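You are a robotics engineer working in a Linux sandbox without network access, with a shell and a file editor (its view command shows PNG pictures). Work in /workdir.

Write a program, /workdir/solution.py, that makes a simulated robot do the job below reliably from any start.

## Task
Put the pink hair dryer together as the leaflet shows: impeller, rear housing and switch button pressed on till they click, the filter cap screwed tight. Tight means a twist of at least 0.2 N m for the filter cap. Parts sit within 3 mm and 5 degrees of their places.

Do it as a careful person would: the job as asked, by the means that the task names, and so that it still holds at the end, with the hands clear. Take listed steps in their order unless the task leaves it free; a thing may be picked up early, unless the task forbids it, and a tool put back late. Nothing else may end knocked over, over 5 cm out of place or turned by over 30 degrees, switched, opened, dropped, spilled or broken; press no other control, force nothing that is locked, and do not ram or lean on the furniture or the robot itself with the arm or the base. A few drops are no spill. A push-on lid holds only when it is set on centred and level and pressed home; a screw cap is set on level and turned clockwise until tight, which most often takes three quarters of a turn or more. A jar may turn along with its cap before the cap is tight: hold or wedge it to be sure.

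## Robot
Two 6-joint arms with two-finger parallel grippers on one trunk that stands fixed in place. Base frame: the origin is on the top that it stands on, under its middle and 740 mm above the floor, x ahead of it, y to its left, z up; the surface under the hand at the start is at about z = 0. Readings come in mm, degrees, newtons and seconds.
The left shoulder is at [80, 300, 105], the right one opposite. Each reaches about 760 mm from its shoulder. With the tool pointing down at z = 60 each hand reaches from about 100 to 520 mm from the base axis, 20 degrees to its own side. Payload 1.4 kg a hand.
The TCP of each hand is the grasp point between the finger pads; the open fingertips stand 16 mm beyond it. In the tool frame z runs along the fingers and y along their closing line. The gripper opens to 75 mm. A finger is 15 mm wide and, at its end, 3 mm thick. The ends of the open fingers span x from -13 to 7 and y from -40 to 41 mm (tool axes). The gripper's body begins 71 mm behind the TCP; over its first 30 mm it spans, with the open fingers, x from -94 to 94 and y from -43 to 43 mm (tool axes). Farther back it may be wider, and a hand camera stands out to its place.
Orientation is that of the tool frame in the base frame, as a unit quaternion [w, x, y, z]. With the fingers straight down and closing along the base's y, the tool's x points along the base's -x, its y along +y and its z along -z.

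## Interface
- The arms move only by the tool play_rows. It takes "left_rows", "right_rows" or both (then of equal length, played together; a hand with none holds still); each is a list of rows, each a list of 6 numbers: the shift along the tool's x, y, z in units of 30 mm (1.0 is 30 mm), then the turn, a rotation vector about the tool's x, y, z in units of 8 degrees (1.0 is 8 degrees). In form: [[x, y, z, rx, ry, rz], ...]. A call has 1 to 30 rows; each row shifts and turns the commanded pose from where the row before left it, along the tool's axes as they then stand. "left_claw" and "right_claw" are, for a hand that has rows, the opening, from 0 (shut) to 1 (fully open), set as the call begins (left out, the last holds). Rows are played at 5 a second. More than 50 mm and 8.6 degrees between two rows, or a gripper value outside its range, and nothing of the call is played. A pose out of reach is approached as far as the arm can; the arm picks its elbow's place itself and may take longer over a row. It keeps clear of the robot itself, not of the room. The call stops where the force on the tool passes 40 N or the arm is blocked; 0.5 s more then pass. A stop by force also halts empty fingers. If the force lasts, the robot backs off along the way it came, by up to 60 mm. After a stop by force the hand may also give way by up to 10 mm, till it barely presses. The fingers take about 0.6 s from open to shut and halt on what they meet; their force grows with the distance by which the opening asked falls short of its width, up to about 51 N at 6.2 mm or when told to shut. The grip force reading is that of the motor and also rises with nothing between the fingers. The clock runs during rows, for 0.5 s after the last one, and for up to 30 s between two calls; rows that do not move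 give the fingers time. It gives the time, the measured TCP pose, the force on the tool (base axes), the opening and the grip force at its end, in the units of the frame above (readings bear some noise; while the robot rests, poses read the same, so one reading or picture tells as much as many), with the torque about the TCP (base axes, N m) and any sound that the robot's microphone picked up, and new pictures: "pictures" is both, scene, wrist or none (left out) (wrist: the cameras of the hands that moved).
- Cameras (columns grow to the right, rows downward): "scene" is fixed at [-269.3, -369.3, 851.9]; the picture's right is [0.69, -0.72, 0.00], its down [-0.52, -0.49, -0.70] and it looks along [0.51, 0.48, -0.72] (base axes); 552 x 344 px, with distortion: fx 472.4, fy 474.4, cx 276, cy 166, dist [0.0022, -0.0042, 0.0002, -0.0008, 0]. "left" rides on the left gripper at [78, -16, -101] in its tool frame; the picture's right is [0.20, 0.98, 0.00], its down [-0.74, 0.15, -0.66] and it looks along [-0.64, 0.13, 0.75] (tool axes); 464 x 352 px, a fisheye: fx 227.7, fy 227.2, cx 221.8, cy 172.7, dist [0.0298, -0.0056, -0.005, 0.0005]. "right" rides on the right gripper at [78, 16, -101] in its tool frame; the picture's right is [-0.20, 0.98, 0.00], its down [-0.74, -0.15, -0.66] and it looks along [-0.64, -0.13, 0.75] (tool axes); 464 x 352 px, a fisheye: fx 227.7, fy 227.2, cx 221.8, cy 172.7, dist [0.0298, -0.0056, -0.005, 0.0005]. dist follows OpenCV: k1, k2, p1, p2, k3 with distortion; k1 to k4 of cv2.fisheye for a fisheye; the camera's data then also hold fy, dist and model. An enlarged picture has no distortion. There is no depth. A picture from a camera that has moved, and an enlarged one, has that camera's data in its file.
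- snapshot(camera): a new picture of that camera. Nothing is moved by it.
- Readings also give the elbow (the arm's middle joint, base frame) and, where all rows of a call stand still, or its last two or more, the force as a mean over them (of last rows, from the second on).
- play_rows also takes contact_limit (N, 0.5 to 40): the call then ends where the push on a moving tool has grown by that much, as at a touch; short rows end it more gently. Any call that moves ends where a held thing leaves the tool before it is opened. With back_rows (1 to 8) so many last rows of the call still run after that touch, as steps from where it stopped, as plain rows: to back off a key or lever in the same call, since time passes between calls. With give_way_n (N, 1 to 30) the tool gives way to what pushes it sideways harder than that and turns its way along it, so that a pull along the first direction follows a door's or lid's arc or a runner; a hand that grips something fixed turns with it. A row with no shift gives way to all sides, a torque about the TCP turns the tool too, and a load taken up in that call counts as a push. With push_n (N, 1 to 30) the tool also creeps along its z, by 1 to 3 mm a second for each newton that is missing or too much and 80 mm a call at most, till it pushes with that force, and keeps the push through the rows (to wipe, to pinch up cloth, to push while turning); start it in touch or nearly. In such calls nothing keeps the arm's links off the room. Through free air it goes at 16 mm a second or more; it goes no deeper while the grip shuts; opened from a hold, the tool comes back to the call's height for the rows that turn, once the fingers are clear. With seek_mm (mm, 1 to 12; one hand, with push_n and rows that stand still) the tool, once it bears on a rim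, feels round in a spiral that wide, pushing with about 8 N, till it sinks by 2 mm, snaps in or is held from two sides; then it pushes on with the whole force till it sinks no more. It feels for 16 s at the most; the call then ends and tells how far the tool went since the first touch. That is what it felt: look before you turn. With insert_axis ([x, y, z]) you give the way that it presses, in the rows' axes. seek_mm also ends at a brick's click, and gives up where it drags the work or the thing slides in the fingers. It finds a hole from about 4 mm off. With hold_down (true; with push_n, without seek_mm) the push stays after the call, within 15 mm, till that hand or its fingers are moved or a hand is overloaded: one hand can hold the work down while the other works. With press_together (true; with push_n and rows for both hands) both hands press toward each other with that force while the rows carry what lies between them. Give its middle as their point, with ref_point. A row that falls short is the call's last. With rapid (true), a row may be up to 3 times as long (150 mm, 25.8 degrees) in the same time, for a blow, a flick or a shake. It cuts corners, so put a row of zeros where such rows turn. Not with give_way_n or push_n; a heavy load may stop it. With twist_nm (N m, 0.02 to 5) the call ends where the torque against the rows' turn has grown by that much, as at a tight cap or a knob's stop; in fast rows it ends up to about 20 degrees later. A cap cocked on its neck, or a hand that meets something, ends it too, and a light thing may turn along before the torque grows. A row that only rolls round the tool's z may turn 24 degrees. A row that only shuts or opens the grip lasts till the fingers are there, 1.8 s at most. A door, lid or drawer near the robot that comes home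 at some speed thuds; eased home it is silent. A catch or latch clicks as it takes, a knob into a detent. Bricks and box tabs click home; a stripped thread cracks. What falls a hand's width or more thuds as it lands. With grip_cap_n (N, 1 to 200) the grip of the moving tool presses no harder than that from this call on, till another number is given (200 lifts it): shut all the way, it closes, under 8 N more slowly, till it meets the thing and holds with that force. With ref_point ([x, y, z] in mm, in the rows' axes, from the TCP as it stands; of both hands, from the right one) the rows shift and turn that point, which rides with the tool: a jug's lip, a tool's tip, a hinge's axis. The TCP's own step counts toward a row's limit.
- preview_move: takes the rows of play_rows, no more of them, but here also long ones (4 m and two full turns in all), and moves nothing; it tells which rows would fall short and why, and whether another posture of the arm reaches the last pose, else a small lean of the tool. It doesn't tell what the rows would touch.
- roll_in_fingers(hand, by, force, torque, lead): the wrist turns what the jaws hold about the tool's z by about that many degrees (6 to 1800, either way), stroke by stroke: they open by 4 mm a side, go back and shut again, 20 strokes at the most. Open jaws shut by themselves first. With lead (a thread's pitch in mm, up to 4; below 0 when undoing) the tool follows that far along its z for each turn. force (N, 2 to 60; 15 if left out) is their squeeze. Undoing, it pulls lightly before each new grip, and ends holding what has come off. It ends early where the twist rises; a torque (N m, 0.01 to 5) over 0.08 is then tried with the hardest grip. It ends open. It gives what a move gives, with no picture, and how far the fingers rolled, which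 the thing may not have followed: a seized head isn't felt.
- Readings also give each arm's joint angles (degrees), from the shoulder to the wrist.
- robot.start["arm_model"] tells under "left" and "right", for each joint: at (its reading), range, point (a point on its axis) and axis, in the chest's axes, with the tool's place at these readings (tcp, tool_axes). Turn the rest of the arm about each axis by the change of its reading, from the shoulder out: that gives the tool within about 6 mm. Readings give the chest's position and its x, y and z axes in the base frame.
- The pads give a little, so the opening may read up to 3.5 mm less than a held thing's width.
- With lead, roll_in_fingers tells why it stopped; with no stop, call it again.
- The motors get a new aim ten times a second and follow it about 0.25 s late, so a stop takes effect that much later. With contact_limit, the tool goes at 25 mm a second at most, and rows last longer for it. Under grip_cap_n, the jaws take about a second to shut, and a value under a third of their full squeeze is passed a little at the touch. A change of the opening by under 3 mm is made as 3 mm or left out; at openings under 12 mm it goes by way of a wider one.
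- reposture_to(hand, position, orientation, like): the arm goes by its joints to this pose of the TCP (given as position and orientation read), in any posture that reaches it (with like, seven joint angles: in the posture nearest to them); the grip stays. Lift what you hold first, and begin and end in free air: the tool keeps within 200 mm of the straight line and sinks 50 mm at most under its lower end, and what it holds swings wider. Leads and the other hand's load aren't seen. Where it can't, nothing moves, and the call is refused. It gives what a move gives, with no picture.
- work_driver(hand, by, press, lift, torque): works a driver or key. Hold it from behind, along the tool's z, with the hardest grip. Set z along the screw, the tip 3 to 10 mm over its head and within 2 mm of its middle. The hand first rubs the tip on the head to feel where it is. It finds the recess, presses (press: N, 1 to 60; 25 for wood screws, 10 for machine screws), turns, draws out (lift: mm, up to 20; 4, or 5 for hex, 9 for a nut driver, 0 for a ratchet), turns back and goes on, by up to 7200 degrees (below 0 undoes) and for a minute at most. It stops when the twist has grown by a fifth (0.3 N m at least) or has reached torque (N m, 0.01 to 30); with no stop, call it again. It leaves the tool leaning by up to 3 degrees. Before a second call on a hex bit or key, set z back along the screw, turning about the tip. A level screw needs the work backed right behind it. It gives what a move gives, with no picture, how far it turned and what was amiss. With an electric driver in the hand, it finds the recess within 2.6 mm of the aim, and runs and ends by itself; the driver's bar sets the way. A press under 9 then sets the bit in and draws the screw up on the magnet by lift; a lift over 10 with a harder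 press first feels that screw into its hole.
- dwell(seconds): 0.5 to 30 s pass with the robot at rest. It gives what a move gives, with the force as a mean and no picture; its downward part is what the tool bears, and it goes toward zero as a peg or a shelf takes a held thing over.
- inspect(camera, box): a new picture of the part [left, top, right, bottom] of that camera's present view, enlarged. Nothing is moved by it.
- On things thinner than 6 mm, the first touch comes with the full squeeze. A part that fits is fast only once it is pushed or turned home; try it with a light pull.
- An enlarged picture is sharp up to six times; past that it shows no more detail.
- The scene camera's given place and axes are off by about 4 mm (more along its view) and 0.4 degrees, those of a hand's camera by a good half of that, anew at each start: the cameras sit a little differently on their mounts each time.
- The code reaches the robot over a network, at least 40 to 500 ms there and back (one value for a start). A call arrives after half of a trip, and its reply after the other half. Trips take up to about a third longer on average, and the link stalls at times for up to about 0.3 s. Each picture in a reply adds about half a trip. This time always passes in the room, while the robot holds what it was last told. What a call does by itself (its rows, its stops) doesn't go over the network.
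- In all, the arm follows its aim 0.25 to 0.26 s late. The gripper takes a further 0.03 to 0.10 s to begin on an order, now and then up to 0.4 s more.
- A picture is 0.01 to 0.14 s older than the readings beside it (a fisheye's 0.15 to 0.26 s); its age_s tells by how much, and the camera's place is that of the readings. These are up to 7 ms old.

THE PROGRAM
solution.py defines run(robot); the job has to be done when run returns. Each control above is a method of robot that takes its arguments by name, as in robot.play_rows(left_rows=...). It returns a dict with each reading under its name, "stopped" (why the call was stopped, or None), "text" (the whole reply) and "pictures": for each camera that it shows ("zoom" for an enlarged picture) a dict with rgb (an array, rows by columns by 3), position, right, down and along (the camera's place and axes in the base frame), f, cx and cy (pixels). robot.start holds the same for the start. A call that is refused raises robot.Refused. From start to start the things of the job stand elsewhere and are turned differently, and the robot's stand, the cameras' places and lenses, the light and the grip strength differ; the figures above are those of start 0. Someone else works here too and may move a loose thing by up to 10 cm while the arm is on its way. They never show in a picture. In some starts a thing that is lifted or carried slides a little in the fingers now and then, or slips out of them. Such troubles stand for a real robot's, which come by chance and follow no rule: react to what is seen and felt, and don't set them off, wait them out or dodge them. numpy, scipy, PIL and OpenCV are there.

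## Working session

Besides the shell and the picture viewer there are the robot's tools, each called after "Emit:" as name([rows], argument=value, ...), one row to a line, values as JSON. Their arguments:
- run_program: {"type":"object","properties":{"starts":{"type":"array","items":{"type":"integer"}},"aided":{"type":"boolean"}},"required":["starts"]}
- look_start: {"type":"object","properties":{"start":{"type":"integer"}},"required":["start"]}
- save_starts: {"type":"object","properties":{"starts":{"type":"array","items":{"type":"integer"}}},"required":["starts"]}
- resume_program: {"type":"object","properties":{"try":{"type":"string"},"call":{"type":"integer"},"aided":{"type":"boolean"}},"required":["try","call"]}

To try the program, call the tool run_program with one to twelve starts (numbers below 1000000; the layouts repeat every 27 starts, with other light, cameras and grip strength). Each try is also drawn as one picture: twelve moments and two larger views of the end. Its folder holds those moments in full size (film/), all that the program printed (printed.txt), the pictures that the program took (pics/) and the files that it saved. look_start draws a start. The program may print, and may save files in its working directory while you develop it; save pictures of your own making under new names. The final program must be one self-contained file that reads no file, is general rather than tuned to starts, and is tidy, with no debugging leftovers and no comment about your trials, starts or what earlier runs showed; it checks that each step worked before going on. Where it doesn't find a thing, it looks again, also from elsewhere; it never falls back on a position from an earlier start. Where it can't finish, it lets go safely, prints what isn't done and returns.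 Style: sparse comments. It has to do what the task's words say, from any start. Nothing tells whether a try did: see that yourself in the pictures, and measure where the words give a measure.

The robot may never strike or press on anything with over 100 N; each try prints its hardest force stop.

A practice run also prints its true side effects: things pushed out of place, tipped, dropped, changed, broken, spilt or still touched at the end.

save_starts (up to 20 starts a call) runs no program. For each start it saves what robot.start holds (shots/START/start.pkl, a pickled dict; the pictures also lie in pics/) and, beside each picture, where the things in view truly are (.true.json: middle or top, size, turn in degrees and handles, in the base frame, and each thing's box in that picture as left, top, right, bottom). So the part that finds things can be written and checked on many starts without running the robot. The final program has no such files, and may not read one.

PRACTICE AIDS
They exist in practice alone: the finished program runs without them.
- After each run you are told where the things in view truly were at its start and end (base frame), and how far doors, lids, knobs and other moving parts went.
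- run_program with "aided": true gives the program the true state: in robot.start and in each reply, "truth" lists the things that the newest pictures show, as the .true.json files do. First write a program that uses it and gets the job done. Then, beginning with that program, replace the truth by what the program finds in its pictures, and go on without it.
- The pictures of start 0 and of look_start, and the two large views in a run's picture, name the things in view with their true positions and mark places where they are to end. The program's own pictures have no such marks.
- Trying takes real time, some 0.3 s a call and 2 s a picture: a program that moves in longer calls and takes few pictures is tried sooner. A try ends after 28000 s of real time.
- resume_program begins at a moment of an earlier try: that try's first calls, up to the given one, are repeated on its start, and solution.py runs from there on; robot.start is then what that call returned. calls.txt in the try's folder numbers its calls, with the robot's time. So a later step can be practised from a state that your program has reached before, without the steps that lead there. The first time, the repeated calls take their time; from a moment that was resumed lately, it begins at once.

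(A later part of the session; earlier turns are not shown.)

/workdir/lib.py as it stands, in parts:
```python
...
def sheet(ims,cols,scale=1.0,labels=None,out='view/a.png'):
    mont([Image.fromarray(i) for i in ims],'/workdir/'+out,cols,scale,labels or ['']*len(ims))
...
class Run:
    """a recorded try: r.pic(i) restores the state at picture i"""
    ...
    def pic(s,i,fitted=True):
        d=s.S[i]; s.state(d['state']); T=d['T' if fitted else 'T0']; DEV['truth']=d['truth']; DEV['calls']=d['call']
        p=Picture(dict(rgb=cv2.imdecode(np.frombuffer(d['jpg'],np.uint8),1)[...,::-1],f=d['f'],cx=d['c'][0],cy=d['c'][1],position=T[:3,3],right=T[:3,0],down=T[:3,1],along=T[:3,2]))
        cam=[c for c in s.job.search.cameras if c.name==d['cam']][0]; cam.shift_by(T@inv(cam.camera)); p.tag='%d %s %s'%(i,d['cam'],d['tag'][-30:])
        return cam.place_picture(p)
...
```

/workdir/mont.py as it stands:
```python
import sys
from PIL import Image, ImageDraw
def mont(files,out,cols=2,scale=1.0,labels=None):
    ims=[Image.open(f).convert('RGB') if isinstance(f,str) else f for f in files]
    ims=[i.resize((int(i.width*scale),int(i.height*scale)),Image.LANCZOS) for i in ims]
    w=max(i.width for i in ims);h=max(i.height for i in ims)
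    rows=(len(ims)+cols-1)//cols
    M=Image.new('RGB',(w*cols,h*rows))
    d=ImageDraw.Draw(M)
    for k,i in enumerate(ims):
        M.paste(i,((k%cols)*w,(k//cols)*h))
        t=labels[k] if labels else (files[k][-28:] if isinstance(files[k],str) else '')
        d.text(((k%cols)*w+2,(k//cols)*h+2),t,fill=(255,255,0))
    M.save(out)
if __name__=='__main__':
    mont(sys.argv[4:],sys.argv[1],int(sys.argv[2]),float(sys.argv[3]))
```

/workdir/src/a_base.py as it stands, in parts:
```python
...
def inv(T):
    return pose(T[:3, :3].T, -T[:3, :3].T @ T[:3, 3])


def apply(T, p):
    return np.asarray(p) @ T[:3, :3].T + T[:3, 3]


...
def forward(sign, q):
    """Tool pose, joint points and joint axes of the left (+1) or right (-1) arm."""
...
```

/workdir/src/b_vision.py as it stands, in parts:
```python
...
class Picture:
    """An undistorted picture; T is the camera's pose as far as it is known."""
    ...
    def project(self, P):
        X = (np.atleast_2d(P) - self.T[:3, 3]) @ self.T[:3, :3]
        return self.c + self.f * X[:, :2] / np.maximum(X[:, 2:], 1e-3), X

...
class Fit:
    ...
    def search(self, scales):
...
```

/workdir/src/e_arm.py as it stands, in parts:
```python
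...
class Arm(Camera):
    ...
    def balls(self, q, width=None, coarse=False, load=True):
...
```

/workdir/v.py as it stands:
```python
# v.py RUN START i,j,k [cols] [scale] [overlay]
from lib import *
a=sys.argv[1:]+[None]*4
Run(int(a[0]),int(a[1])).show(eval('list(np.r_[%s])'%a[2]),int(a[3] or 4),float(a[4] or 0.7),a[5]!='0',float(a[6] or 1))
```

Emit:
run_program(starts=[0,1,2,3,4,5,6,7,8,10,11,13], aided=true)

```text
start 0: the program ran to its end; ended at 750 s after 591 calls; force stops 0; side effects: none; picture: runs/019_start0/film.png
truly, at the start (base frame, mm): mica liner middle [291.0, 229.0, 44.0], turned -167.0 degrees; heater core middle [419.0, 418.0, 22.0], turned 8.0 degrees; dryer motor middle [138.0, 96.0, 37.0], turned 136.0 degrees; lint filter middle [262.0, -185.0, 18.0], turned -46.0 degrees; dryer impeller middle [144.0, 180.0, 25.0], turned 166.0 degrees; rear housing middle [382.0, 30.0, 52.0], turned 85.0 degrees; filter cap middle [389.0, -171.0, 24.0], turned 158.0 degrees; switch button middle [128.0, -23.0, 22.0], turned 6.0 degrees; dryer body middle [281.0, 79.0, 55.0], turned -94.0 degrees; dryer board middle [297.0, 96.0, 30.0], turned -94.0 degrees; dryer leaflet middle [561.0, 79.0, 133.0], turned -94.0 degrees
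truly, at the end (base frame, mm): mica liner middle [285.0, 137.0, 56.0], turned 172.0 degrees; heater core middle [286.0, 137.0, 55.0], turned -38.0 degrees; lint filter middle [284.0, 137.0, 159.0], turned -5.0 degrees; rear housing middle [284.0, 136.0, 124.0], turned 78.0 degrees; filter cap middle [284.0, 136.0, 161.0], turned -178.0 degrees; switch button middle [279.0, 52.0, 82.0], turned 72.0 degrees; dryer body middle [281.0, 79.0, 55.0], turned -94.0 degrees; dryer board middle [297.0, 96.0, 30.0], turned -94.0 degrees
Trouble: out of the left arm's reach.
The hair dryer is put together.

start 1: the program ran to its end; ended at 868 s after 600 calls; force stops 0; side effects: none; picture: runs/019_start1/film.png
truly, at the start (base frame, mm): mica liner middle [311.0, 15.0, 44.0], turned 127.0 degrees; heater core middle [205.0, -219.0, 43.0], turned 158.0 degrees; dryer motor middle [205.0, 25.0, 37.0], turned -149.0 degrees; lint filter middle [578.0, -235.0, 22.0], turned 27.0 degrees; dryer impeller middle [110.0, -127.0, 25.0], turned 19.0 degrees; rear housing middle [498.0, -172.0, 52.0], turned 154.0 degrees; filter cap middle [597.0, -342.0, 17.0], turned 52.0 degrees; switch button middle [302.0, -63.0, 22.0], turned 172.0 degrees; dryer body middle [357.0, -186.0, 55.0], turned -40.0 degrees; dryer board middle [353.0, -163.0, 30.0], turned -40.0 degrees; dryer leaflet middle [521.0, 41.0, 133.0], turned -40.0 degrees
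truly, at the end (base frame, mm): lint filter middle [313.0, -148.0, 159.0], turned 71.0 degrees; rear housing middle [313.0, -149.0, 124.0], turned 167.0 degrees; filter cap middle [313.0, -149.0, 161.0], turned 91.0 degrees; switch button middle [378.0, -203.0, 82.0], turned 171.0 degrees; dryer body middle [358.0, -186.0, 55.0], turned -40.0 degrees; dryer board middle [353.0, -163.0, 30.0], turned -40.0 degrees
The hair dryer is put together.

start 2: the program ran to its end; ended at 835 s after 640 calls; force stops 0; side effects: none; picture: runs/019_start2/film.png
truly, at the start (base frame, mm): mica liner middle [479.0, 403.0, 44.0], turned 140.0 degrees; heater core middle [322.0, 203.0, 43.0], turned -126.0 degrees; dryer motor middle [506.0, 277.0, 37.0], turned 149.0 degrees; lint filter middle [516.0, 152.0, 22.0], turned 81.0 degrees; dryer impeller middle [262.0, 127.0, 25.0], turned 47.0 degrees; rear housing middle [337.0, -103.0, 52.0], turned -131.0 degrees; filter cap middle [203.0, -36.0, 24.0], turned 1.0 degrees; switch button middle [375.0, 285.0, 22.0], turned -117.0 degrees; dryer body middle [382.0, 127.0, 55.0], turned -132.0 degrees; dryer board middle [405.0, 130.0, 30.0], turned -132.0 degrees; dryer leaflet middle [603.0, -45.0, 133.0], turned -132.0 degrees
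truly, at the end (base frame, mm): mica liner middle [421.0, 170.0, 56.0], turned 111.0 degrees; heater core middle [420.0, 171.0, 55.0], turned -132.0 degrees; dryer motor middle [421.0, 169.0, 109.0], turned 128.0 degrees; lint filter middle [421.0, 170.0, 159.0], turned 90.0 degrees; dryer impeller middle [422.0, 169.0, 133.0], turned 71.0 degrees; rear housing middle [421.0, 170.0, 124.0], turned -92.0 degrees; filter cap middle [421.0, 170.0, 161.0], turned 40.0 degrees; switch button middle [364.0, 107.0, 82.0], turned -150.0 degrees; dryer body middle [382.0, 127.0, 55.0], turned -132.0 degrees; dryer board middle [405.0, 130.0, 30.0], turned -132.0 degrees
Trouble: the mica liner is no longer where it was.
Trouble: no free way for the left arm.
The hair dryer is put together.

start 3: the program crashed; ended at 1703 s after 1388 calls; force stops 0; side effects: hd body tipped; picture: runs/019_start3/film.png
truly, at the start (base frame, mm): mica liner middle [246.0, 149.0, 44.0], turned 84.0 degrees; heater core middle [179.0, 95.0, 43.0], turned 103.0 degrees; dryer motor middle [168.0, -21.0, 37.0], turned 27.0 degrees; lint filter middle [482.0, 178.0, 22.0], turned 87.0 degrees; dryer impeller middle [272.0, -81.0, 21.0], turned -23.0 degrees; rear housing middle [345.0, 199.0, 52.0], turned 71.0 degrees; filter cap middle [670.0, 113.0, 24.0], turned 30.0 degrees; switch button middle [367.0, -111.0, 8.0], turned 33.0 degrees; dryer leaflet middle [390.0, 360.0, 133.0], turned 1.0 degrees; dryer body middle [414.0, 81.0, 55.0], turned 1.0 degrees; dryer board middle [396.0, 96.0, 30.0], turned 1.0 degrees
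truly, at the end (base frame, mm): mica liner middle [374.0, -29.0, 46.0], turned -67.0 degrees; dryer motor middle [301.0, -88.0, 31.0], turned -71.0 degrees; lint filter middle [210.0, -49.0, 44.0], turned -22.0 degrees; dryer impeller middle [291.0, -106.0, 18.0], turned -39.0 degrees; rear housing middle [239.0, -30.0, 46.0], turned 98.0 degrees; filter cap middle [275.0, 83.0, 24.0], turned -12.0 degrees; switch button middle [434.0, -107.0, 9.0], turned -64.0 degrees; dryer body middle [353.0, -81.0, 35.0], turned -113.0 degrees; dryer leaflet middle [390.0, 360.0, 133.0], turned 1.0 degrees; dryer board middle [396.0, 96.0, 30.0], turned 1.0 degrees
o be found.
Trouble: the left arm stopped: stopped in row 7 (left hand): the arm was blocked (forearm on something outside); the commanded pose is now the measured one.
Trouble: the left arm stopped: stopped in row 5 (left hand): the arm was blocked; the commanded pose is now the measured one.
Trouble: the left arm stopped: stopped in row 6 (left hand): the arm was blocked; the commanded pose is now the measured one.
Trouble: the filter cap is not to be found.
Trouble: the filter cap is not to be found.
Trouble: the filter cap is not to be found.
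Trouble: no hand can take the filter cap where it lies.
Trouble: no hand can take the filter cap where it lies.
Traceback (most recent call last):
  File "solution.py", line 2313, in run
    try: real_run(proxy)
         ~~~~~~~~^^^^^^^
  File "solution.py", line 2227, in run
    job.attempt(job.work)
    ~~~~~~~~~~~^^^^^^^^^^
  File "solution.py", line 2177, in attempt
    action(*args)
    ~~~~~~^^^^^^^
  File "solution.py", line 2187, in work
    self.assemble()
    ~~~~~~~~~~~~~^^
  File "solution.py", line 2195, in assemble
    if not self.attempt(self.advance, part):
           ~~~~~~~~~~~~^^^^^^^^^^^^^^^^^^^^
  File "solution.py", line 2177, in attempt
    action(*args)
    ~~~~~~^^^^^^^
  File "solution.py", line 2204, in advance
    self.search.find(part)
    ~~~~~~~~~~~~~~~~^^^^^^
  File "solution.py", line 1707, in find
    if not (self.examine(part, pics, move=False) or self.examine(part, pics, move=True) or self.comb(part, pics)):
                                                                                           ~~~~~~~~~^^^^^^^^^^^^
  File "solution.py", line 1722, in comb
    arm = self.go_see(point, 300)
  File "solution.py", line 1732, in go_see
    arm.other.rest()
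    ~~~~~~~~~~~~~~^^
  File "solution.py", line 1192, in rest
    self.sight()
    ~~~~~~~~~~^^
  File "solution.py", line 1075, in sight
    pic = self.picture(self.WIDE)
  File "solution.py", line 871, in picture
    reply = self.robot.inspect(camera=self.name, box=[int(round(v)) for v in box])
  File "solution.py", line 2294, in call
    if DEV['t']>DEV.get('limit',1700): raise RuntimeError('dev time limit')
                                       ^^^^^^^^^^^^^^^^^^^^^^^^^^^^^^^^^^^^
RuntimeError: dev time limit

start 4: the program ran to its end; ended at 849 s after 689 calls; force stops 0; side effects: none; picture: runs/019_start4/film.png
truly, at the start (base frame, mm): mica liner middle [87.0, 40.0, 25.0], turned 55.0 degrees; heater core middle [268.0, -159.0, 43.0], turned 164.0 degrees; dryer motor middle [278.0, -42.0, 37.0], turned 2.0 degrees; lint filter middle [650.0, -205.0, 22.0], turned 34.0 degrees; dryer impeller middle [177.0, -85.0, 25.0], turned 134.0 degrees; rear housing middle [480.0, -49.0, 52.0], turned 92.0 degrees; filter cap middle [585.0, -138.0, 24.0], turned 129.0 degrees; switch button middle [308.0, -197.0, 22.0], turned -155.0 degrees; dryer body middle [394.0, -129.0, 55.0], turned -38.0 degrees; dryer board middle [389.0, -106.0, 30.0], turned -38.0 degrees; dryer leaflet middle [542.0, 114.0, 133.0], turned -38.0 degrees
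truly, at the end (base frame, mm): dryer motor middle [347.0, -93.0, 109.0], turned -7.0 degrees; lint filter middle [347.0, -92.0, 159.0], turned 47.0 degrees; rear housing middle [347.0, -93.0, 124.0], turned 83.0 degrees; filter cap middle [347.0, -93.0, 161.0], turned 180.0 degrees; switch button middle [414.0, -145.0, 82.0], turned -102.0 degrees; dryer body middle [393.0, -129.0, 55.0], turned -38.0 degrees; dryer board middle [389.0, -106.0, 30.0], turned -38.0 degrees
Trouble: the fingers missed the lint filter.
The hair dryer is put together.

start 5: the program ran to its end; ended at 1001 s after 773 calls; force stops 0; side effects: none; picture: runs/019_start5/film.png
truly, at the start (base frame, mm): mica liner middle [633.0, 270.0, 44.0], turned 36.0 degrees; heater core middle [424.0, 268.0, 43.0], turned -65.0 degrees; dryer motor middle [518.0, 266.0, 37.0], turned -31.0 degrees; lint filter middle [414.0, 134.0, 22.0], turned 64.0 degrees; dryer impeller middle [539.0, 376.0, 20.0], turned 131.0 degrees; rear housing middle [131.0, -37.0, 47.0], turned 45.0 degrees; filter cap middle [204.0, -75.0, 24.0], turned 53.0 degrees; switch button middle [142.0, 92.0, 22.0], turned 128.0 degrees; dryer body middle [326.0, 161.0, 55.0], turned -133.0 degrees; dryer board middle [349.0, 164.0, 30.0], turned -133.0 degrees; dryer leaflet middle [550.0, -14.0, 133.0], turned -132.0 degrees
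truly, at the end (base frame, mm): mica liner middle [364.0, 203.0, 56.0], turned 19.0 degrees; heater core middle [365.0, 204.0, 55.0], turned -83.0 degrees; dryer motor middle [365.0, 203.0, 109.0], turned -33.0 degrees; lint filter middle [364.0, 203.0, 159.0], turned 62.0 degrees; dryer impeller middle [366.0, 203.0, 133.0], turned 84.0 degrees; rear housing middle [365.0, 203.0, 124.0], turned 135.0 degrees; filter cap middle [365.0, 203.0, 161.0], turned 79.0 degrees; switch button middle [307.0, 141.0, 82.0], turned 146.0 degrees; dryer body middle [326.0, 161.0, 55.0], turned -133.0 degrees; dryer board middle [349.0, 164.0, 30.0], turned -133.0 degrees
Trouble: the fingers missed the rear housing.
Trouble: the filter cap is no longer where it was.
The hair dryer is put together.

start 6: the program ran to its end; ended at 358 s after 313 calls; force stops 0; side effects: none; picture: runs/019_start6/film.png
truly, at the start (base frame, mm): mica liner middle [248.0, 205.0, 44.0], turned 76.0 degrees; heater core middle [479.0, 364.0, 43.0], turned -22.0 degrees; dryer motor middle [469.0, 197.0, 37.0], turned 121.0 degrees; lint filter middle [262.0, -134.0, 22.0], turned -162.0 degrees; dryer impeller middle [682.0, 204.0, 22.0], turned -77.0 degrees; rear housing middle [344.0, -33.0, 52.0], turned -28.0 degrees; filter cap middle [127.0, -24.0, 20.0], turned 108.0 degrees; switch button middle [354.0, 295.0, 22.0], turned -172.0 degrees; dryer body middle [347.0, 133.0, 55.0], turned -139.0 degrees; dryer board middle [370.0, 133.0, 30.0], turned -139.0 degrees; dryer leaflet middle [543.0, -68.0, 133.0], turned -139.0 degrees
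truly, at the end (base frame, mm): mica liner middle [389.0, 170.0, 56.0], turned 85.0 degrees; heater core middle [390.0, 171.0, 55.0], turned -58.0 degrees; dryer motor middle [456.0, 116.0, 37.0], turned 123.0 degrees; lint filter middle [262.0, -134.0, 22.0], turned -162.0 degrees; dryer impeller middle [682.0, 204.0, 22.0], turned -76.0 degrees; rear housing middle [344.0, -33.0, 52.0], turned -28.0 degrees; filter cap middle [127.0, -24.0, 20.0], turned 108.0 degrees; switch button middle [354.0, 295.0, 22.0], turned -172.0 degrees; dryer body middle [346.0, 132.0, 55.0], turned -139.0 degrees; dryer board middle [370.0, 133.0, 30.0], turned -139.0 degrees
Trouble: the dryer motor is no longer where it was.
Trouble: the dryer motor is no longer where it was.
Trouble: the dryer motor is no longer where it was.
Trouble: the dryer motor is no longer where it was.
Trouble: the dryer motor is no longer where it was.
Trouble: the dryer motor is no longer where it was.
Trouble: the dryer motor is no longer where it was.
Trouble: the dryer motor is no longer where it was.
Trouble: the dryer motor is no longer where it was.
Trouble: the dryer motor is no longer where it was.
Trouble: the dryer motor could not be put in.
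Not done: dryer motor, dryer impeller, rear housing, lint filter, filter cap, switch button.

start 7: the program crashed; ended at 1074 s after 668 calls; force stops 0; side effects: none; picture: runs/019_start7/film.png
truly, at the start (base frame, mm): mica liner middle [152.0, -201.0, 44.0], turned -139.0 degrees; heater core middle [89.0, 29.0, 21.0], turned 59.0 degrees; dryer motor middle [103.0, -99.0, 37.0], turned 54.0 degrees; lint filter middle [341.0, -43.0, 22.0], turned 6.0 degrees; dryer impeller middle [336.0, -281.0, 25.0], turned -71.0 degrees; rear housing middle [477.0, -130.0, 52.0], turned -39.0 degrees; filter cap middle [544.0, -223.0, 24.0], turned -155.0 degrees; switch button middle [251.0, -125.0, 22.0], turned 110.0 degrees; dryer body middle [364.0, -186.0, 55.0], turned -39.0 degrees; dryer board middle [360.0, -163.0, 30.0], turned -39.0 degrees; dryer leaflet middle [518.0, 51.0, 133.0], turned -39.0 degrees
truly, at the end (base frame, mm): mica liner middle [319.0, -150.0, 56.0], turned -83.0 degrees; heater core middle [213.0, 11.0, 35.0], turned 29.0 degrees; dryer motor middle [103.0, -99.0, 37.0], turned 54.0 degrees; lint filter middle [341.0, -43.0, 22.0], turned 6.0 degrees; dryer impeller middle [336.0, -281.0, 25.0], turned -71.0 degrees; rear housing middle [477.0, -130.0, 52.0], turned -39.0 degrees; filter cap middle [544.0, -223.0, 24.0], turned -155.0 degrees; switch button middle [251.0, -125.0, 22.0], turned 110.0 degrees; dryer body middle [364.0, -186.0, 55.0], turned -39.0 degrees; dryer board middle [360.0, -163.0, 30.0], turned -39.0 degrees
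 core is no longer where it was.
Trouble: the heater core is no longer where it was.
Trouble: the heater core is not to be found.
Trouble: the heater core is not to be found.
Trouble: the heater core is not to be found.
Trouble: the heater core is not to be found.
Trouble: the heater core is not to be found.
Traceback (most recent call last):
  File "solution.py", line 2313, in run
    try: real_run(proxy)
         ~~~~~~~~^^^^^^^
  File "solution.py", line 2227, in run
    job.attempt(job.work)
    ~~~~~~~~~~~^^^^^^^^^^
  File "solution.py", line 2177, in attempt
    action(*args)
    ~~~~~~^^^^^^^
  File "solution.py", line 2187, in work
    self.assemble()
    ~~~~~~~~~~~~~^^
  File "solution.py", line 2195, in assemble
    if not self.attempt(self.advance, part):
           ~~~~~~~~~~~~^^^^^^^^^^^^^^^^^^^^
  File "solution.py", line 2177, in attempt
    action(*args)
    ~~~~~~^^^^^^^
  File "solution.py", line 2204, in advance
    self.search.find(part)
    ~~~~~~~~~~~~~~~~^^^^^^
  File "solution.py", line 1706, in find
    pics = self.overview() + list(filter(None, (arm.sight() for arm in self.world.arms)))
                             ~~~~^^^^^^^^^^^^^^^^^^^^^^^^^^^^^^^^^^^^^^^^^^^^^^^^^^^^^^^^
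  File "solution.py", line 1706, in <genexpr>
    pics = self.overview() + list(filter(None, (arm.sight() for arm in self.world.arms)))
                                                ~~~~~~~~~^^
  File "solution.py", line 1076, in sight
    return pic if self.register(pic) else None
                  ~~~~~~~~~~~~~^^^^^
  File "solution.py", line 1002, in register
    fit = Fit([pic], placed, pivot, prior)
  File "solution.py", line 412, in __init__
    self.search(scales)
    ~~~~~~~~~~~^^^^^^^^
  File "solution.py", line 423, in search
    root = np.linalg.cholesky(self.prior)
numpy.linalg.LinAlgError: Matrix is not positive definite

start 8: the program ran to its end; ended at 844 s after 710 calls; force stops 0; side effects: none; picture: runs/019_start8/film.png
truly, at the start (base frame, mm): mica liner middle [295.0, 87.0, 44.0], turned -156.0 degrees; heater core middle [324.0, -220.0, 43.0], turned -142.0 degrees; dryer motor middle [317.0, -335.0, 31.0], turned 116.0 degrees; lint filter middle [360.0, -27.0, 22.0], turned -145.0 degrees; dryer impeller middle [163.0, -175.0, 25.0], turned 177.0 degrees; rear housing middle [452.0, -89.0, 52.0], turned -15.0 degrees; filter cap middle [595.0, -244.0, 24.0], turned 77.0 degrees; switch button middle [247.0, -108.0, 22.0], turned 52.0 degrees; dryer body middle [375.0, -164.0, 55.0], turned -41.0 degrees; dryer board middle [372.0, -141.0, 30.0], turned -41.0 degrees; dryer leaflet middle [546.0, 58.0, 133.0], turned -41.0 degrees
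truly, at the end (base frame, mm): mica liner middle [331.0, -127.0, 56.0], turned 177.0 degrees; heater core middle [331.0, -126.0, 55.0], turned -124.0 degrees; lint filter middle [331.0, -126.0, 159.0], turned -96.0 degrees; rear housing middle [331.0, -126.0, 124.0], turned -43.0 degrees; filter cap middle [331.0, -126.0, 161.0], turned 95.0 degrees; switch button middle [395.0, -182.0, 82.0], turned 98.0 degrees; dryer body middle [375.0, -164.0, 55.0], turned -41.0 degrees; dryer board middle [372.0, -141.0, 30.0], turned -41.0 degrees
Trouble: the right arm stopped: stopped in row 21 (right hand): the held thing left the tool; the commanded pose is now the measured one.
The hair dryer is put together.

start 10: the program ran to its end; ended at 27 s after 19 calls; force stops 0; side effects: none; picture: runs/019_start10/film.png
truly, at the start (base frame, mm): mica liner middle [173.0, 33.0, 44.0], turned -47.0 degrees; heater core middle [131.0, 158.0, 43.0], turned -98.0 degrees; dryer motor middle [269.0, 73.0, 37.0], turned 74.0 degrees; lint filter middle [680.0, 203.0, 17.0], turned 126.0 degrees; dryer impeller middle [286.0, 172.0, 25.0], turned 149.0 degrees; rear housing middle [485.0, 200.0, 52.0], turned -47.0 degrees; filter cap middle [571.0, 71.0, 24.0], turned -123.0 degrees; switch button middle [433.0, -32.0, 22.0], turned 3.0 degrees; dryer leaflet middle [388.0, 362.0, 133.0], turned 2.0 degrees; dryer body middle [416.0, 83.0, 55.0], turned 2.0 degrees; dryer board middle [398.0, 97.0, 30.0], turned 2.0 degrees
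truly, at the end (base frame, mm): mica liner middle [173.0, 33.0, 44.0], turned -47.0 degrees; heater core middle [131.0, 158.0, 43.0], turned -98.0 degrees; dryer motor middle [269.0, 73.0, 37.0], turned 74.0 degrees; lint filter middle [680.0, 203.0, 17.0], turned 126.0 degrees; dryer impeller middle [286.0, 172.0, 25.0], turned 149.0 degrees; rear housing middle [485.0, 200.0, 52.0], turned -47.0 degrees; filter cap middle [571.0, 71.0, 24.0], turned -123.0 degrees; switch button middle [433.0, -32.0, 22.0], turned 3.0 degrees; dryer body middle [416.0, 83.0, 55.0], turned 2.0 degrees; dryer leaflet middle [388.0, 362.0, 133.0], turned 2.0 degrees; dryer board middle [398.0, 97.0, 30.0], turned 2.0 degrees
Trouble: the left arm stopped: stopped in row 4 (left hand): the arm was blocked; the commanded pose is now the measured one.
Trouble: the left arm stopped: stopped in row 5 (left hand): the arm was blocked; the commanded pose is now the measured one.
Trouble: the left arm stopped: stopped in row 4 (left hand): the arm was blocked; the commanded pose is now the measured one.
Not done: mica liner, heater core, dryer motor, dryer impeller, rear housing, lint filter, filter cap, switch button.

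start 11: the program ran to its end; ended at 366 s after 145 calls; force stops 0; side effects: none; picture: runs/019_start11/film.png
truly, at the start (base frame, mm): mica liner middle [696.0, 226.0, 26.0], turned -99.0 degrees; heater core middle [407.0, 418.0, 43.0], turned -125.0 degrees; dryer motor middle [316.0, 258.0, 37.0], turned 21.0 degrees; lint filter middle [198.0, -100.0, 17.0], turned 101.0 degrees; dryer impeller middle [481.0, 361.0, 25.0], turned 108.0 degrees; rear housing middle [455.0, 116.0, 52.0], turned -128.0 degrees; filter cap middle [179.0, 16.0, 24.0], turned 168.0 degrees; switch button middle [433.0, 244.0, 22.0], turned 130.0 degrees; dryer body middle [329.0, 145.0, 55.0], turned -133.0 degrees; dryer board middle [352.0, 148.0, 30.0], turned -133.0 degrees; dryer leaflet middle [549.0, -35.0, 133.0], turned -132.0 degrees
truly, at the end (base frame, mm): mica liner middle [672.0, 184.0, 25.0], turned -106.0 degrees; heater core middle [407.0, 418.0, 43.0], turned -125.0 degrees; dryer motor middle [316.0, 258.0, 37.0], turned 21.0 degrees; lint filter middle [198.0, -100.0, 17.0], turned 101.0 degrees; dryer impeller middle [481.0, 361.0, 25.0], turned 108.0 degrees; rear housing middle [455.0, 116.0, 52.0], turned -128.0 degrees; filter cap middle [179.0, 16.0, 24.0], turned 168.0 degrees; switch button middle [433.0, 244.0, 22.0], turned 130.0 degrees; dryer body middle [329.0, 145.0, 55.0], turned -133.0 degrees; dryer board middle [352.0, 148.0, 30.0], turned -133.0 degrees
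Trouble: the left arm stopped: stopped in row 6 (left hand): the held thing left the tool; the commanded pose is now the measured one.
Trouble: no hand can take the mica liner where it lies.
Trouble: no hand can take the mica liner where it lies.
Trouble: no hand can take the mica liner where it lies.
Trouble: no hand can take the mica liner where it lies.
Trouble: no hand can take the mica liner where it lies.
Trouble: no hand can take the mica liner where it lies.
Trouble: no hand can take the mica liner where it lies.
Trouble: no hand can take the mica liner where it lies.
Trouble: no hand can take the mica liner where it lies.
Trouble: the mica liner could not be put in.
Not done: mica liner, heater core, dryer motor, dryer impeller, rear housing, lint filter, filter cap, switch button.

start 13: the program ran to its end; ended at 754 s after 566 calls; force stops 0; side effects: none; picture: runs/019_start13/film.png
truly, at the start (base frame, mm): mica liner middle [608.0, 281.0, 44.0], turned 100.0 degrees; heater core middle [496.0, 325.0, 43.0], turned -43.0 degrees; dryer motor middle [351.0, 266.0, 37.0], turned 135.0 degrees; lint filter middle [327.0, -71.0, 22.0], turned -162.0 degrees; dryer impeller middle [426.0, 366.0, 25.0], turned -110.0 degrees; rear housing middle [460.0, 12.0, 52.0], turned -131.0 degrees; filter cap middle [265.0, -129.0, 24.0], turned -153.0 degrees; switch button middle [491.0, 260.0, 22.0], turned -141.0 degrees; dryer body middle [378.0, 99.0, 55.0], turned -128.0 degrees; dryer board middle [401.0, 103.0, 30.0], turned -128.0 degrees; dryer leaflet middle [613.0, -60.0, 133.0], turned -127.0 degrees
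truly, at the end (base frame, mm): mica liner middle [413.0, 143.0, 56.0], turned 75.0 degrees; heater core middle [413.0, 144.0, 55.0], turned -68.0 degrees; dryer motor middle [414.0, 144.0, 109.0], turned 111.0 degrees; dryer impeller middle [413.0, 145.0, 133.0], turned -150.0 degrees; rear housing middle [414.0, 143.0, 124.0], turned -127.0 degrees; filter cap middle [414.0, 143.0, 161.0], turned -119.0 degrees; switch button middle [361.0, 77.0, 82.0], turned -177.0 degrees; dryer body middle [378.0, 98.0, 55.0], turned -129.0 degrees; dryer board middle [401.0, 103.0, 30.0], turned -128.0 degrees
The hair dryer is put together.
```

```bash
cd /workdir; grep -h END runs/019_*/log.txt; cat runs/019_start10/log.txt | cut -c1-200; cat runs/019_start10/calls.txt | cut -c1-150 | head -30
```

```text
c591 p203 END t=749 cpu=53 real=2397
c600 p202 END t=867 cpu=53 real=2584
c19 p8 END t=26 cpu=1 real=32
c145 p124 END t=87 cpu=273 real=800
c566 p198 END t=754 cpu=35 real=2321
c640 p233 END t=834 cpu=57 real=2674
c1388 p845 END t=1702 cpu=376 real=3707
c689 p234 END t=849 cpu=53 real=2692
c773 p303 END t=1000 cpu=148 real=2903
c313 p178 END t=355 cpu=40 real=727
c668 p484 END t=1034 cpu=518 real=2046
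c710 p259 END t=843 cpu=68 real=2754
c6 p3    fingers left 0.92 [-0.20 0.93 0.16 0.00 0.07 -0.01]
c8 p4    sight left 0.64 168.86 3.16 [-8.45 -2.33 19.9 1.31 -5.71 -0.60]
c10 p5    sight left 0.54 168.49 8.28 [1.70 -9.02 -1.29 0.20 0.16 -0.33]
c12 p6    sight left 0.61 175.65 3.81 [-2.41 -5.33 -0.59 0.26 0.21 0.17]
c13 p6   !! stopped in row 4 (left hand): the arm was blocked; the commanded pose is now the measured one None
c13 p6 TROUBLE the left arm stopped: stopped in row 4 (left hand): the arm was blocked; the commanded pose is now the measured one
c14 p6   !! stopped in row 5 (left hand): the arm was blocked; the commanded pose is now the measured one None
c14 p6 TROUBLE the left arm stopped: stopped in row 5 (left hand): the arm was blocked; the commanded pose is now the measured one
c16 p7    sight right 0.95 89.00 1.08 [13.3 4.72 1.61 -0.67 -3.03 0.33]
c17 p7   !! stopped in row 4 (left hand): the arm was blocked; the commanded pose is now the measured one None
c17 p7 TROUBLE the left arm stopped: stopped in row 4 (left hand): the arm was blocked; the commanded pose is now the measured one
c19 p8    sight right 0.96 80.68 0.52 [-0.85 0.74 0.47 -0.11 -0.09 0.09]
c19 p8 END t=26 cpu=1 real=32
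1 0.2 s inspect
2 3.8 s play_rows
3 6.5 s play_rows
4 6.8 s inspect
5 7.3 s inspect
6 7.8 s inspect
7 9.6 s play_rows
8 9.9 s inspect
9 12.5 s play_rows
10 12.9 s inspect
11 15.3 s play_rows
12 15.6 s inspect
13 17.3 s play_rows
14 19.1 s play_rows
15 22.2 s play_rows
16 22.5 s inspect
17 24.4 s play_rows
18 26.1 s play_rows
19 26.4 s inspect
```

View /workdir/runs/019_start10/film.png

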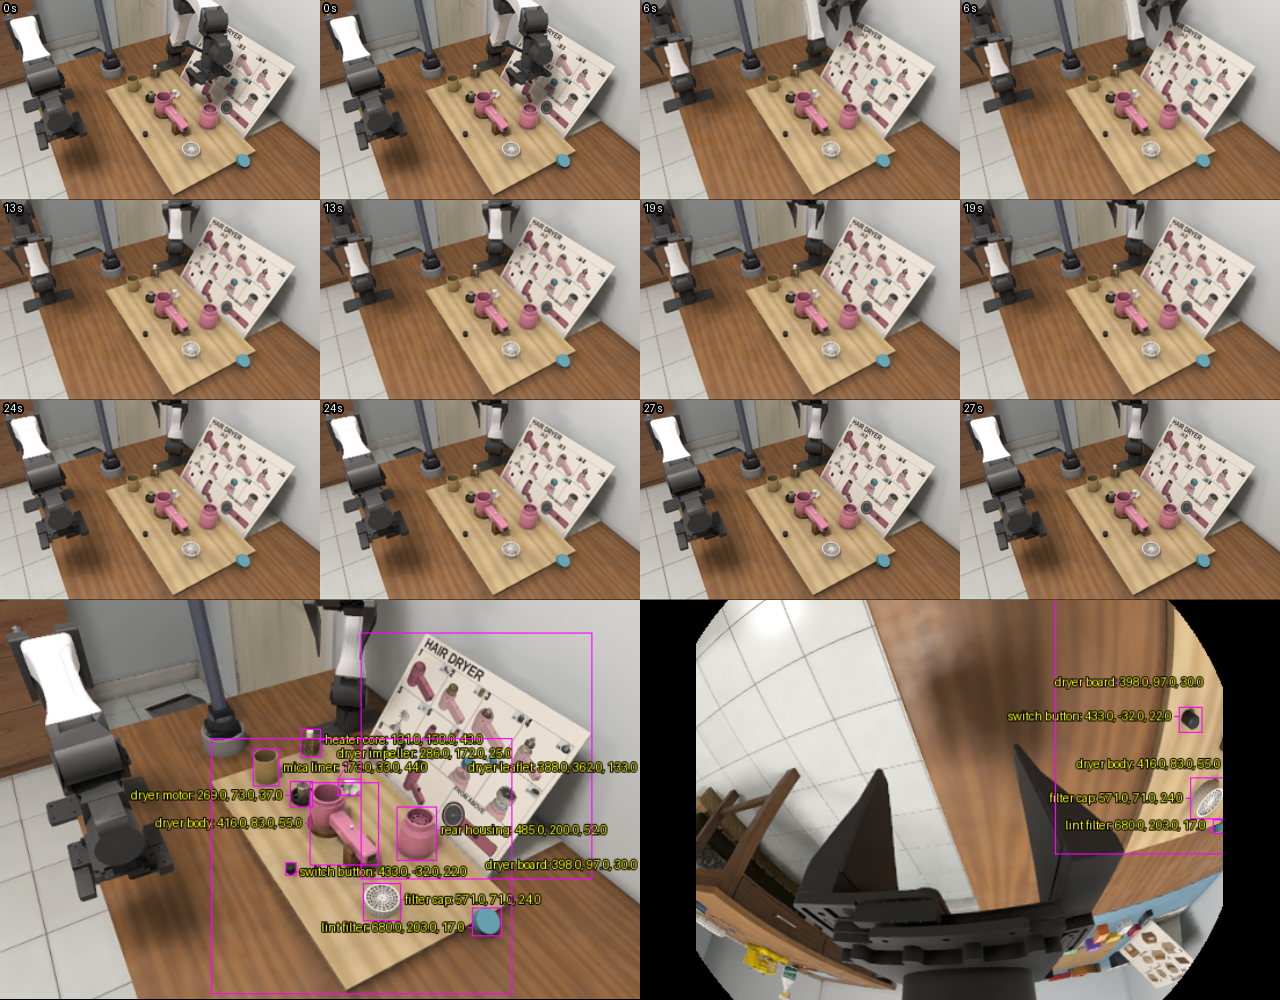

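```bash
cd /workdir && cat lib.py | head -80; cat > /tmp/t.py <<'EOF'
from lib import *
r=Run(19,10)
for i in (6,7,8):
    s=r.shots[i]['state']; a=s['arms'][0]; print(a['q'],a['park'],a['aim'])
    T,pts,ax=forward(1,a['q']); print(pts[2],pts[3], apply(inv(s['board']),pts[2]), a['x'][:6], a['x'][24:30])
EOF
python /tmp/t.py 2>&1 | tail; PYTHONPATH=. python /tmp/t.py
```

```text
import glob,pickle,json,time,sys,os
for f in sorted(glob.glob('/workdir/src/*.py'))+['/workdir/exp/dev3.py']: exec(compile(open(f).read(),f,'exec'))
from PIL import Image
from mont import mont
def load(run): return pickle.load(open(glob.glob(f"/workdir/runs/{run}shots.pkl" if run.endswith("/") else f"/workdir/runs/{run}*/shots.pkl")[0],"rb"))
def draw(pic,placed,k=1,im=None,col=None,gain=1.0):
    im=cv2.resize(np.clip(pic.rgb*gain,0,255).astype(np.uint8),None,fx=k,fy=k,interpolation=cv2.INTER_CUBIC) if im is None else im
    if not placed: return im
    t=Trace(pic,placed,np.zeros(3),6)
    if len(t.w)<2: return im
    t.scan(4); at,w=t.match(np.zeros(len(t.w)),1.2)
    for u,a in zip(t.uv,w):
        cv2.circle(im,tuple(int(x) for x in np.rint(((u+0.5)*k-0.5)*8)),8,col or ((0,255,0) if a>0.4 else (255,0,0)),-1,cv2.LINE_AA,3)
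    return im
def sheet(ims,cols,scale=1.0,labels=None,out='view/a.png'):
    mont([Image.fromarray(i) for i in ims],'/workdir/'+out,cols,scale,labels or ['']*len(ims))
def truth(start):
    return {t['name']:t for t in json.load(open(f'/workdir/shots/{start}/pics/000_scene.true.json'))['things']}
class Run:
    """a recorded try: r.pic(i) restores the state at picture i"""
    def __init__(s,n,start):
        d=load('%03d_start%d/'%(n,start)); s.S=d['shots']; s.points=d['points']; s.d=d
        class R: pass
        r=R(); r.start=d['start']; s.job=Job(r); s.w=s.job.world
    def state(s,st):
        import copy
        restore_state(s.job,copy.deepcopy(st)); DEV['world']=s.w
    def pic(s,i,fitted=True):
        d=s.S[i]; s.state(d['state']); T=d['T' if fitted else 'T0']; DEV['truth']=d['truth']; DEV['calls']=d['call']
        p=Picture(dict(rgb=cv2.imdecode(np.frombuffer(d['jpg'],np.uint8),1)[...,::-1],f=d['f'],cx=d['c'][0],cy=d['c'][1],position=T[:3,3],right=T[:3,0],down=T[:3,1],along=T[:3,2]))
        cam=[c for c in s.job.search.cameras if c.name==d['cam']][0]; cam.shift_by(T@inv(cam.camera)); p.tag='%d %s %s'%(i,d['cam'],d['tag'][-30:])
        return cam.place_picture(p)
    def show(s,idx,cols=4,scale=0.7,overlay=True,gain=1.0):
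        ims,labels=[],[]
        for i in idx:
            p=s.pic(i); w=s.w
            ims.append(draw(p,(w.landmarks()+[(q.shape,q.T) for q in w.parts if q.T is not None and q.state!='home']) if overlay and w.board is not None else [],gain=gain)); labels.append(p.tag)
        sheet(ims,cols,scale,labels)
Traceback (most recent call last):
  File "/tmp/t.py", line 4, in <module>
    s=r.shots[i]['state']; a=s['arms'][0]; print(a['q'],a['park'],a['aim'])
      ^^^^^^^
AttributeError: 'Run' object has no attribute 'shots'. Did you mean: 'show'?Traceback (most recent call last):
  File "/tmp/t.py", line 1, in <module>
    from lib import *
  File "/workdir/lib.py", line 2, in <module>
    for f in sorted(glob.glob('/workdir/src/*.py'))+['/workdir/exp/dev3.py']: exec(compile(open(f).read(),f,'exec'))
                                                                              ~~~~^^^^^^^^^^^^^^^^^^^^^^^^^^^^^^^^^^
  File "/workdir/src/a_base.py", line 8, in <module>
    import cv2
ModuleNotFoundError: No module named 'cv2'
```

```bash
cd /workdir && echo $PYTHONPATH; cat > t.py <<'EOF'
from lib import *
r=Run(19,10)
for i in (6,7,8):
    s=r.S[i]['state']; a=s['arms'][0]; print(a['q'],a['park'],a['aim'])
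    T,pts,ax=forward(1,a['q']+a['x'][:6]); print(pts[2],pts[3], apply(inv(s['board']),pts[2]), a['x'][:6], a['x'][24:30])
EOF
python t.py; grep -n -B12 -m3 "forearm on" runs/019_start3/log.txt | cut -c1-200 | head -30;  grep -n -E "TROUBLE|FETCH|PUT IN|TIGHTEN|!!" runs/019_start3/log.txt | cut -c1-220 | head -40
```

```text
[ 50.09 -20.92  85.5   84.02  89.81   0.5 ] [11.87 25.56 68.9  86.23 89.31 11.5 ] [ 50.44 -21.14  85.53  83.04  90.61   0.76]
[ 10.06 360.05 350.09] [129.12 216.88 520.24] [-371.32  277.17  350.09] [ 0.16 -0.9  -2.35 -2.13  0.85 -1.3 ] [-15.04  -7.16   0.17   0.    -0.    -0.  ]
[ 37.86 -25.15  87.88  83.72  89.83   0.49] [ 21.95 -40.    88.    84.    90.     0.  ] [ 37.86 -25.15  87.88  83.72  89.83   0.49]
[-11.2  355.44 344.88] [132.88 243.25 518.89] [-392.73  273.35  344.88] [ 0.04  0.46 -3.06 -2.57  0.86 -1.31] [-21.94  -7.24   0.29   0.    -0.    -0.  ]
[ 33.81 -26.31  88.61  83.72  89.39   0.5 ] [ 21.95 -40.    88.    84.    90.     0.  ] [ 33.81 -26.31  88.61  83.72  89.39   0.5 ]
[-18.97 352.97 342.59] [131.59 251.98 517.97] [-400.59  271.17  342.59] [ 0.04  0.46 -3.06 -2.57  0.86 -1.31] [-21.94  -7.24   0.29   0.    -0.    -0.  ]
744-c827 p433    sight right 0.59 89.62 0.09 [0.40 0.07 0.03 0.02 -0.09 -0.01]
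745-c829 p435   examine filter cap True [206.4 5.35 23.0] 0.62 (right scene) 0.08
746-c831 p436    sight right 0.40 184.37 1.56 [1.75 0.45 0.25 0.05 -0.00 -0.31]
747-c833 p437    sight left 0.49 12.00 0.94 [0.01 1.05 -1.01 0.34 0.12 0.19]
748-c835 p439   examine filter cap True [10.8 -233.3 9.00] 0.46 (left scene) 0.10
749-c837 p440    sight left 0.24 93.14 6.83 [1.24 2.81 -0.58 0.70 -0.38 0.39]
750-c840 p443   examine filter cap False [182.0 -30.1 23.0] 0.51 (left scene) 0.19
751-c842 p445   examine filter cap False [217.5 -54.5 23.0] 0.41 (left scene) 0.19
752-c844 p447   examine filter cap False [776.6 270.9 9.00] 0.38 (scene left) 0.19
753-c846 p449   examine filter cap False [731.7 260.1 9.00] 0.33 (scene left) 0.19
754-c848 p450    sight left 0.18 170.11 6.43 [-2.73 0.98 -1.28 0.40 0.74 -0.33]
755-c850 p452   examine filter cap True [182.0 -30.1 23.0] 0.51 (left scene) 0.00
756:c851 p452   !! stopped in row 7 (left hand): the arm was blocked (forearm on something outside); the commanded pose is now the measured one None
757:c851 p452 TROUBLE the left arm stopped: stopped in row 7 (left hand): the arm was blocked (forearm on something outside); the commanded pose is now the measured one
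28:c36 p25 FETCH mica liner (0.16 left h54 lean25 world25 az-8 open75 cost0.1) False
42:c52 p30 PUT IN mica liner left h54 lean25 world25 az0 open71 cost0.1
83:c86 p43 FETCH heater core (0.59 left h54 lean25 world25 az-33 open40 cost0.8) False
93:c97 p48 PUT IN heater core left h54 lean24 world24 az0 open28 cost0.1
154:c147 p69 FETCH dryer motor (0.13 left h27 lean25 world25 az-5 open48 cost0.1) False
168:c163 p74 PUT IN dryer motor left h27 lean25 world25 az0 open44 cost0.1
208:c195 p87 FETCH dryer impeller False (4.71 left h22 lean40 world5 az-28 open42 cost0.3 [287.0 -28.2 14.0] [0.00 0.00 1.00] left h22 lean40 world40 az-5 open42 cost0.3)
222:c214 p95 FETCH dryer impeller (0.12 left h22 lean25 world25 az-5 open42 cost0.1) False
236:c230 p100 PUT IN dryer impeller left h22 lean27 world27 az0 open38 cost0.1
274:c262 p111   !! None snap
281:c267 p113 FETCH rear housing (0.72 left h73 lean30 world30 az4 open75 cost0.2) False
294:c281 p118 PUT IN rear housing left h73 lean31 world31 az0 open72 cost0.1
337:c317 p131   !! None snap
344:c322 p133 FETCH lint filter (0.20 left h17 lean25 world24 az1 open66 cost0.1) False
355:c334 p138 PUT IN lint filter left h17 lean26 world26 az0 open62 cost0.1
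396:c371 p153 FETCH filter cap (2.70 left h14 lean45 world45 az-13 open75 cost0.9) False
409:c384 p158 PUT IN filter cap left h14 lean45 world45 az0 open75 cost0.1
591:c539 p213 TROUBLE the filter cap does not go in
713:c768 p386 TROUBLE the filter cap is not to be found
756:c851 p452   !! stopped in row 7 (left hand): the arm was blocked (forearm on something outside); the commanded pose is now the measured one None
757:c851 p452 TROUBLE the left arm stopped: stopped in row 7 (left hand): the arm was blocked (forearm on something outside); the commanded pose is now the measured one
759:c852 p452   !! stopped in row 5 (left hand): the arm was blocked; the commanded pose is now the measured one None
760:c852 p452 TROUBLE the left arm stopped: stopped in row 5 (left hand): the arm was blocked; the commanded pose is now the measured one
762:c853 p452   !! stopped in row 6 (left hand): the arm was blocked; the commanded pose is now the measured one None
763:c853 p452 TROUBLE the left arm stopped: stopped in row 6 (left hand): the arm was blocked; the commanded pose is now the measured one
895:c1107 p651 TROUBLE the filter cap is not to be found
993:c1244 p746 TROUBLE the filter cap is not to be found
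1058:c1334 p802 TROUBLE the filter cap is not to be found
1070:c1348 p813 FETCH filter cap False None
1071:c1348 p813 TROUBLE no hand can take the filter cap where it lies
1084:c1365 p827 FETCH filter cap None None
1085:c1365 p827 TROUBLE no hand can take the filter cap where it lies
```

```bash
cd /workdir && ls runs/019_start10/film runs/019_start10/pics | head -40; python v.py 19 10 '0,7,8' 3 1.0 1
```

```text
runs/019_start10/film:
00_0s.png
01_0s.png
02_6s.png
03_6s.png
04_13s.png
05_13s.png
06_19s.png
07_19s.png
08_24s.png
09_24s.png
10_27s.png
11_27s.png

runs/019_start10/pics:
000_left.json
000_left.png
000_right.json
000_right.png
000_scene.json
000_scene.png
001_zoom.json
001_zoom.png
005_zoom.json
005_zoom.png
006_zoom.json
006_zoom.png
007_zoom.json
007_zoom.png
009_zoom.json
009_zoom.png
012_zoom.json
012_zoom.png
014_zoom.json
014_zoom.png
019_zoom.json
019_zoom.png
023_zoom.json
023_zoom.png
```

View /workdir/view/a.png

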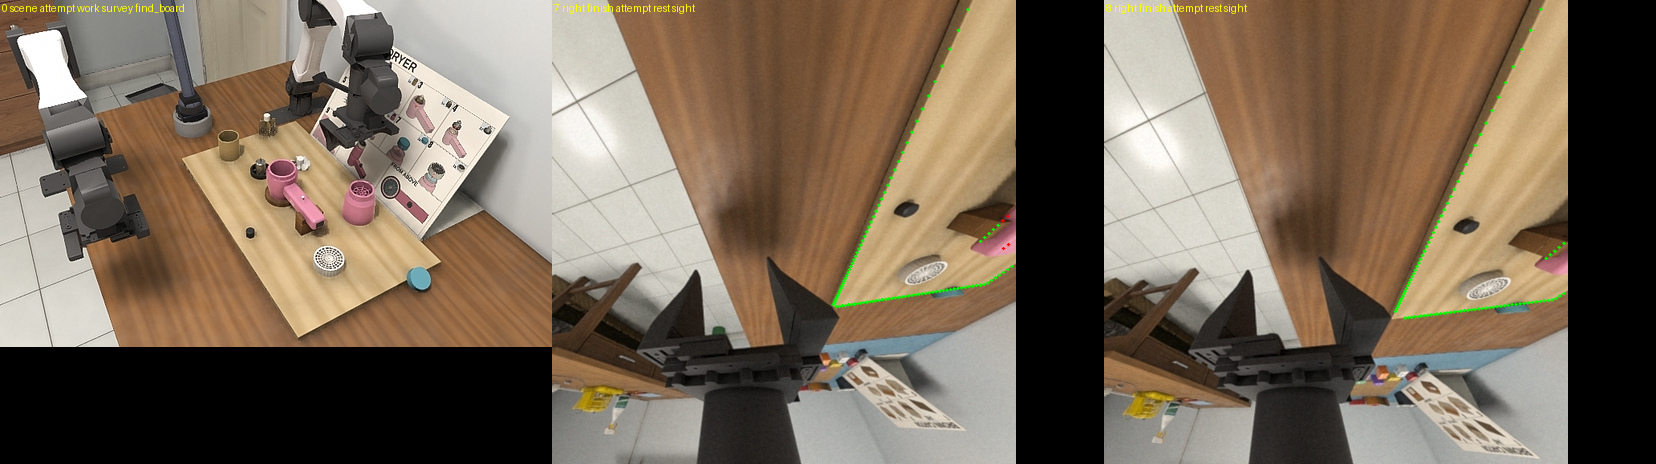

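```bash
cd /workdir && cat > t.py <<'EOF'
from lib import *
ims=[]
for st,i in ((10,1),(3,1),(1,1)):
    r=Run(19,st); r.pic(i); w=r.w
    sc=r.job.search.scene
    d=r.S[0]; p=Picture(dict(rgb=cv2.imdecode(np.frombuffer(d['jpg'],np.uint8),1)[...,::-1],f=d['f'],cx=d['c'][0],cy=d['c'][1],position=d['T'][:3,3],right=d['T'][:3,0],down=d['T'][:3,1],along=d['T'][:3,2]))
    im=cv2.resize(p.rgb,None,fx=1.6,fy=1.6,interpolation=cv2.INTER_CUBIC)
    for y,c in ((358,(255,0,0)),(330,(0,0,255))):
        for u in p.project(apply(w.board,np.array([(x,y,0.) for x in range(-700,600,20)])))[0]: cv2.circle(im,tuple(int(x) for x in u*1.6),1,c,-1)
    for a,s in zip(w.arms,d['state']['arms']):
        B=a.balls(s['q']); B=B[B[:,3]>30]
        uv,X=p.project(B[:,:3])
        for u,x,b in zip(uv,X,B): cv2.circle(im,tuple(int(x) for x in u*1.6),int(1.6*b[3]*p.f/x[2]),(0,255,0),1)
    ims.append(im)
sheet(ims[:2],2,0.9)
EOF
python t.py
```

```text
(no output)
```

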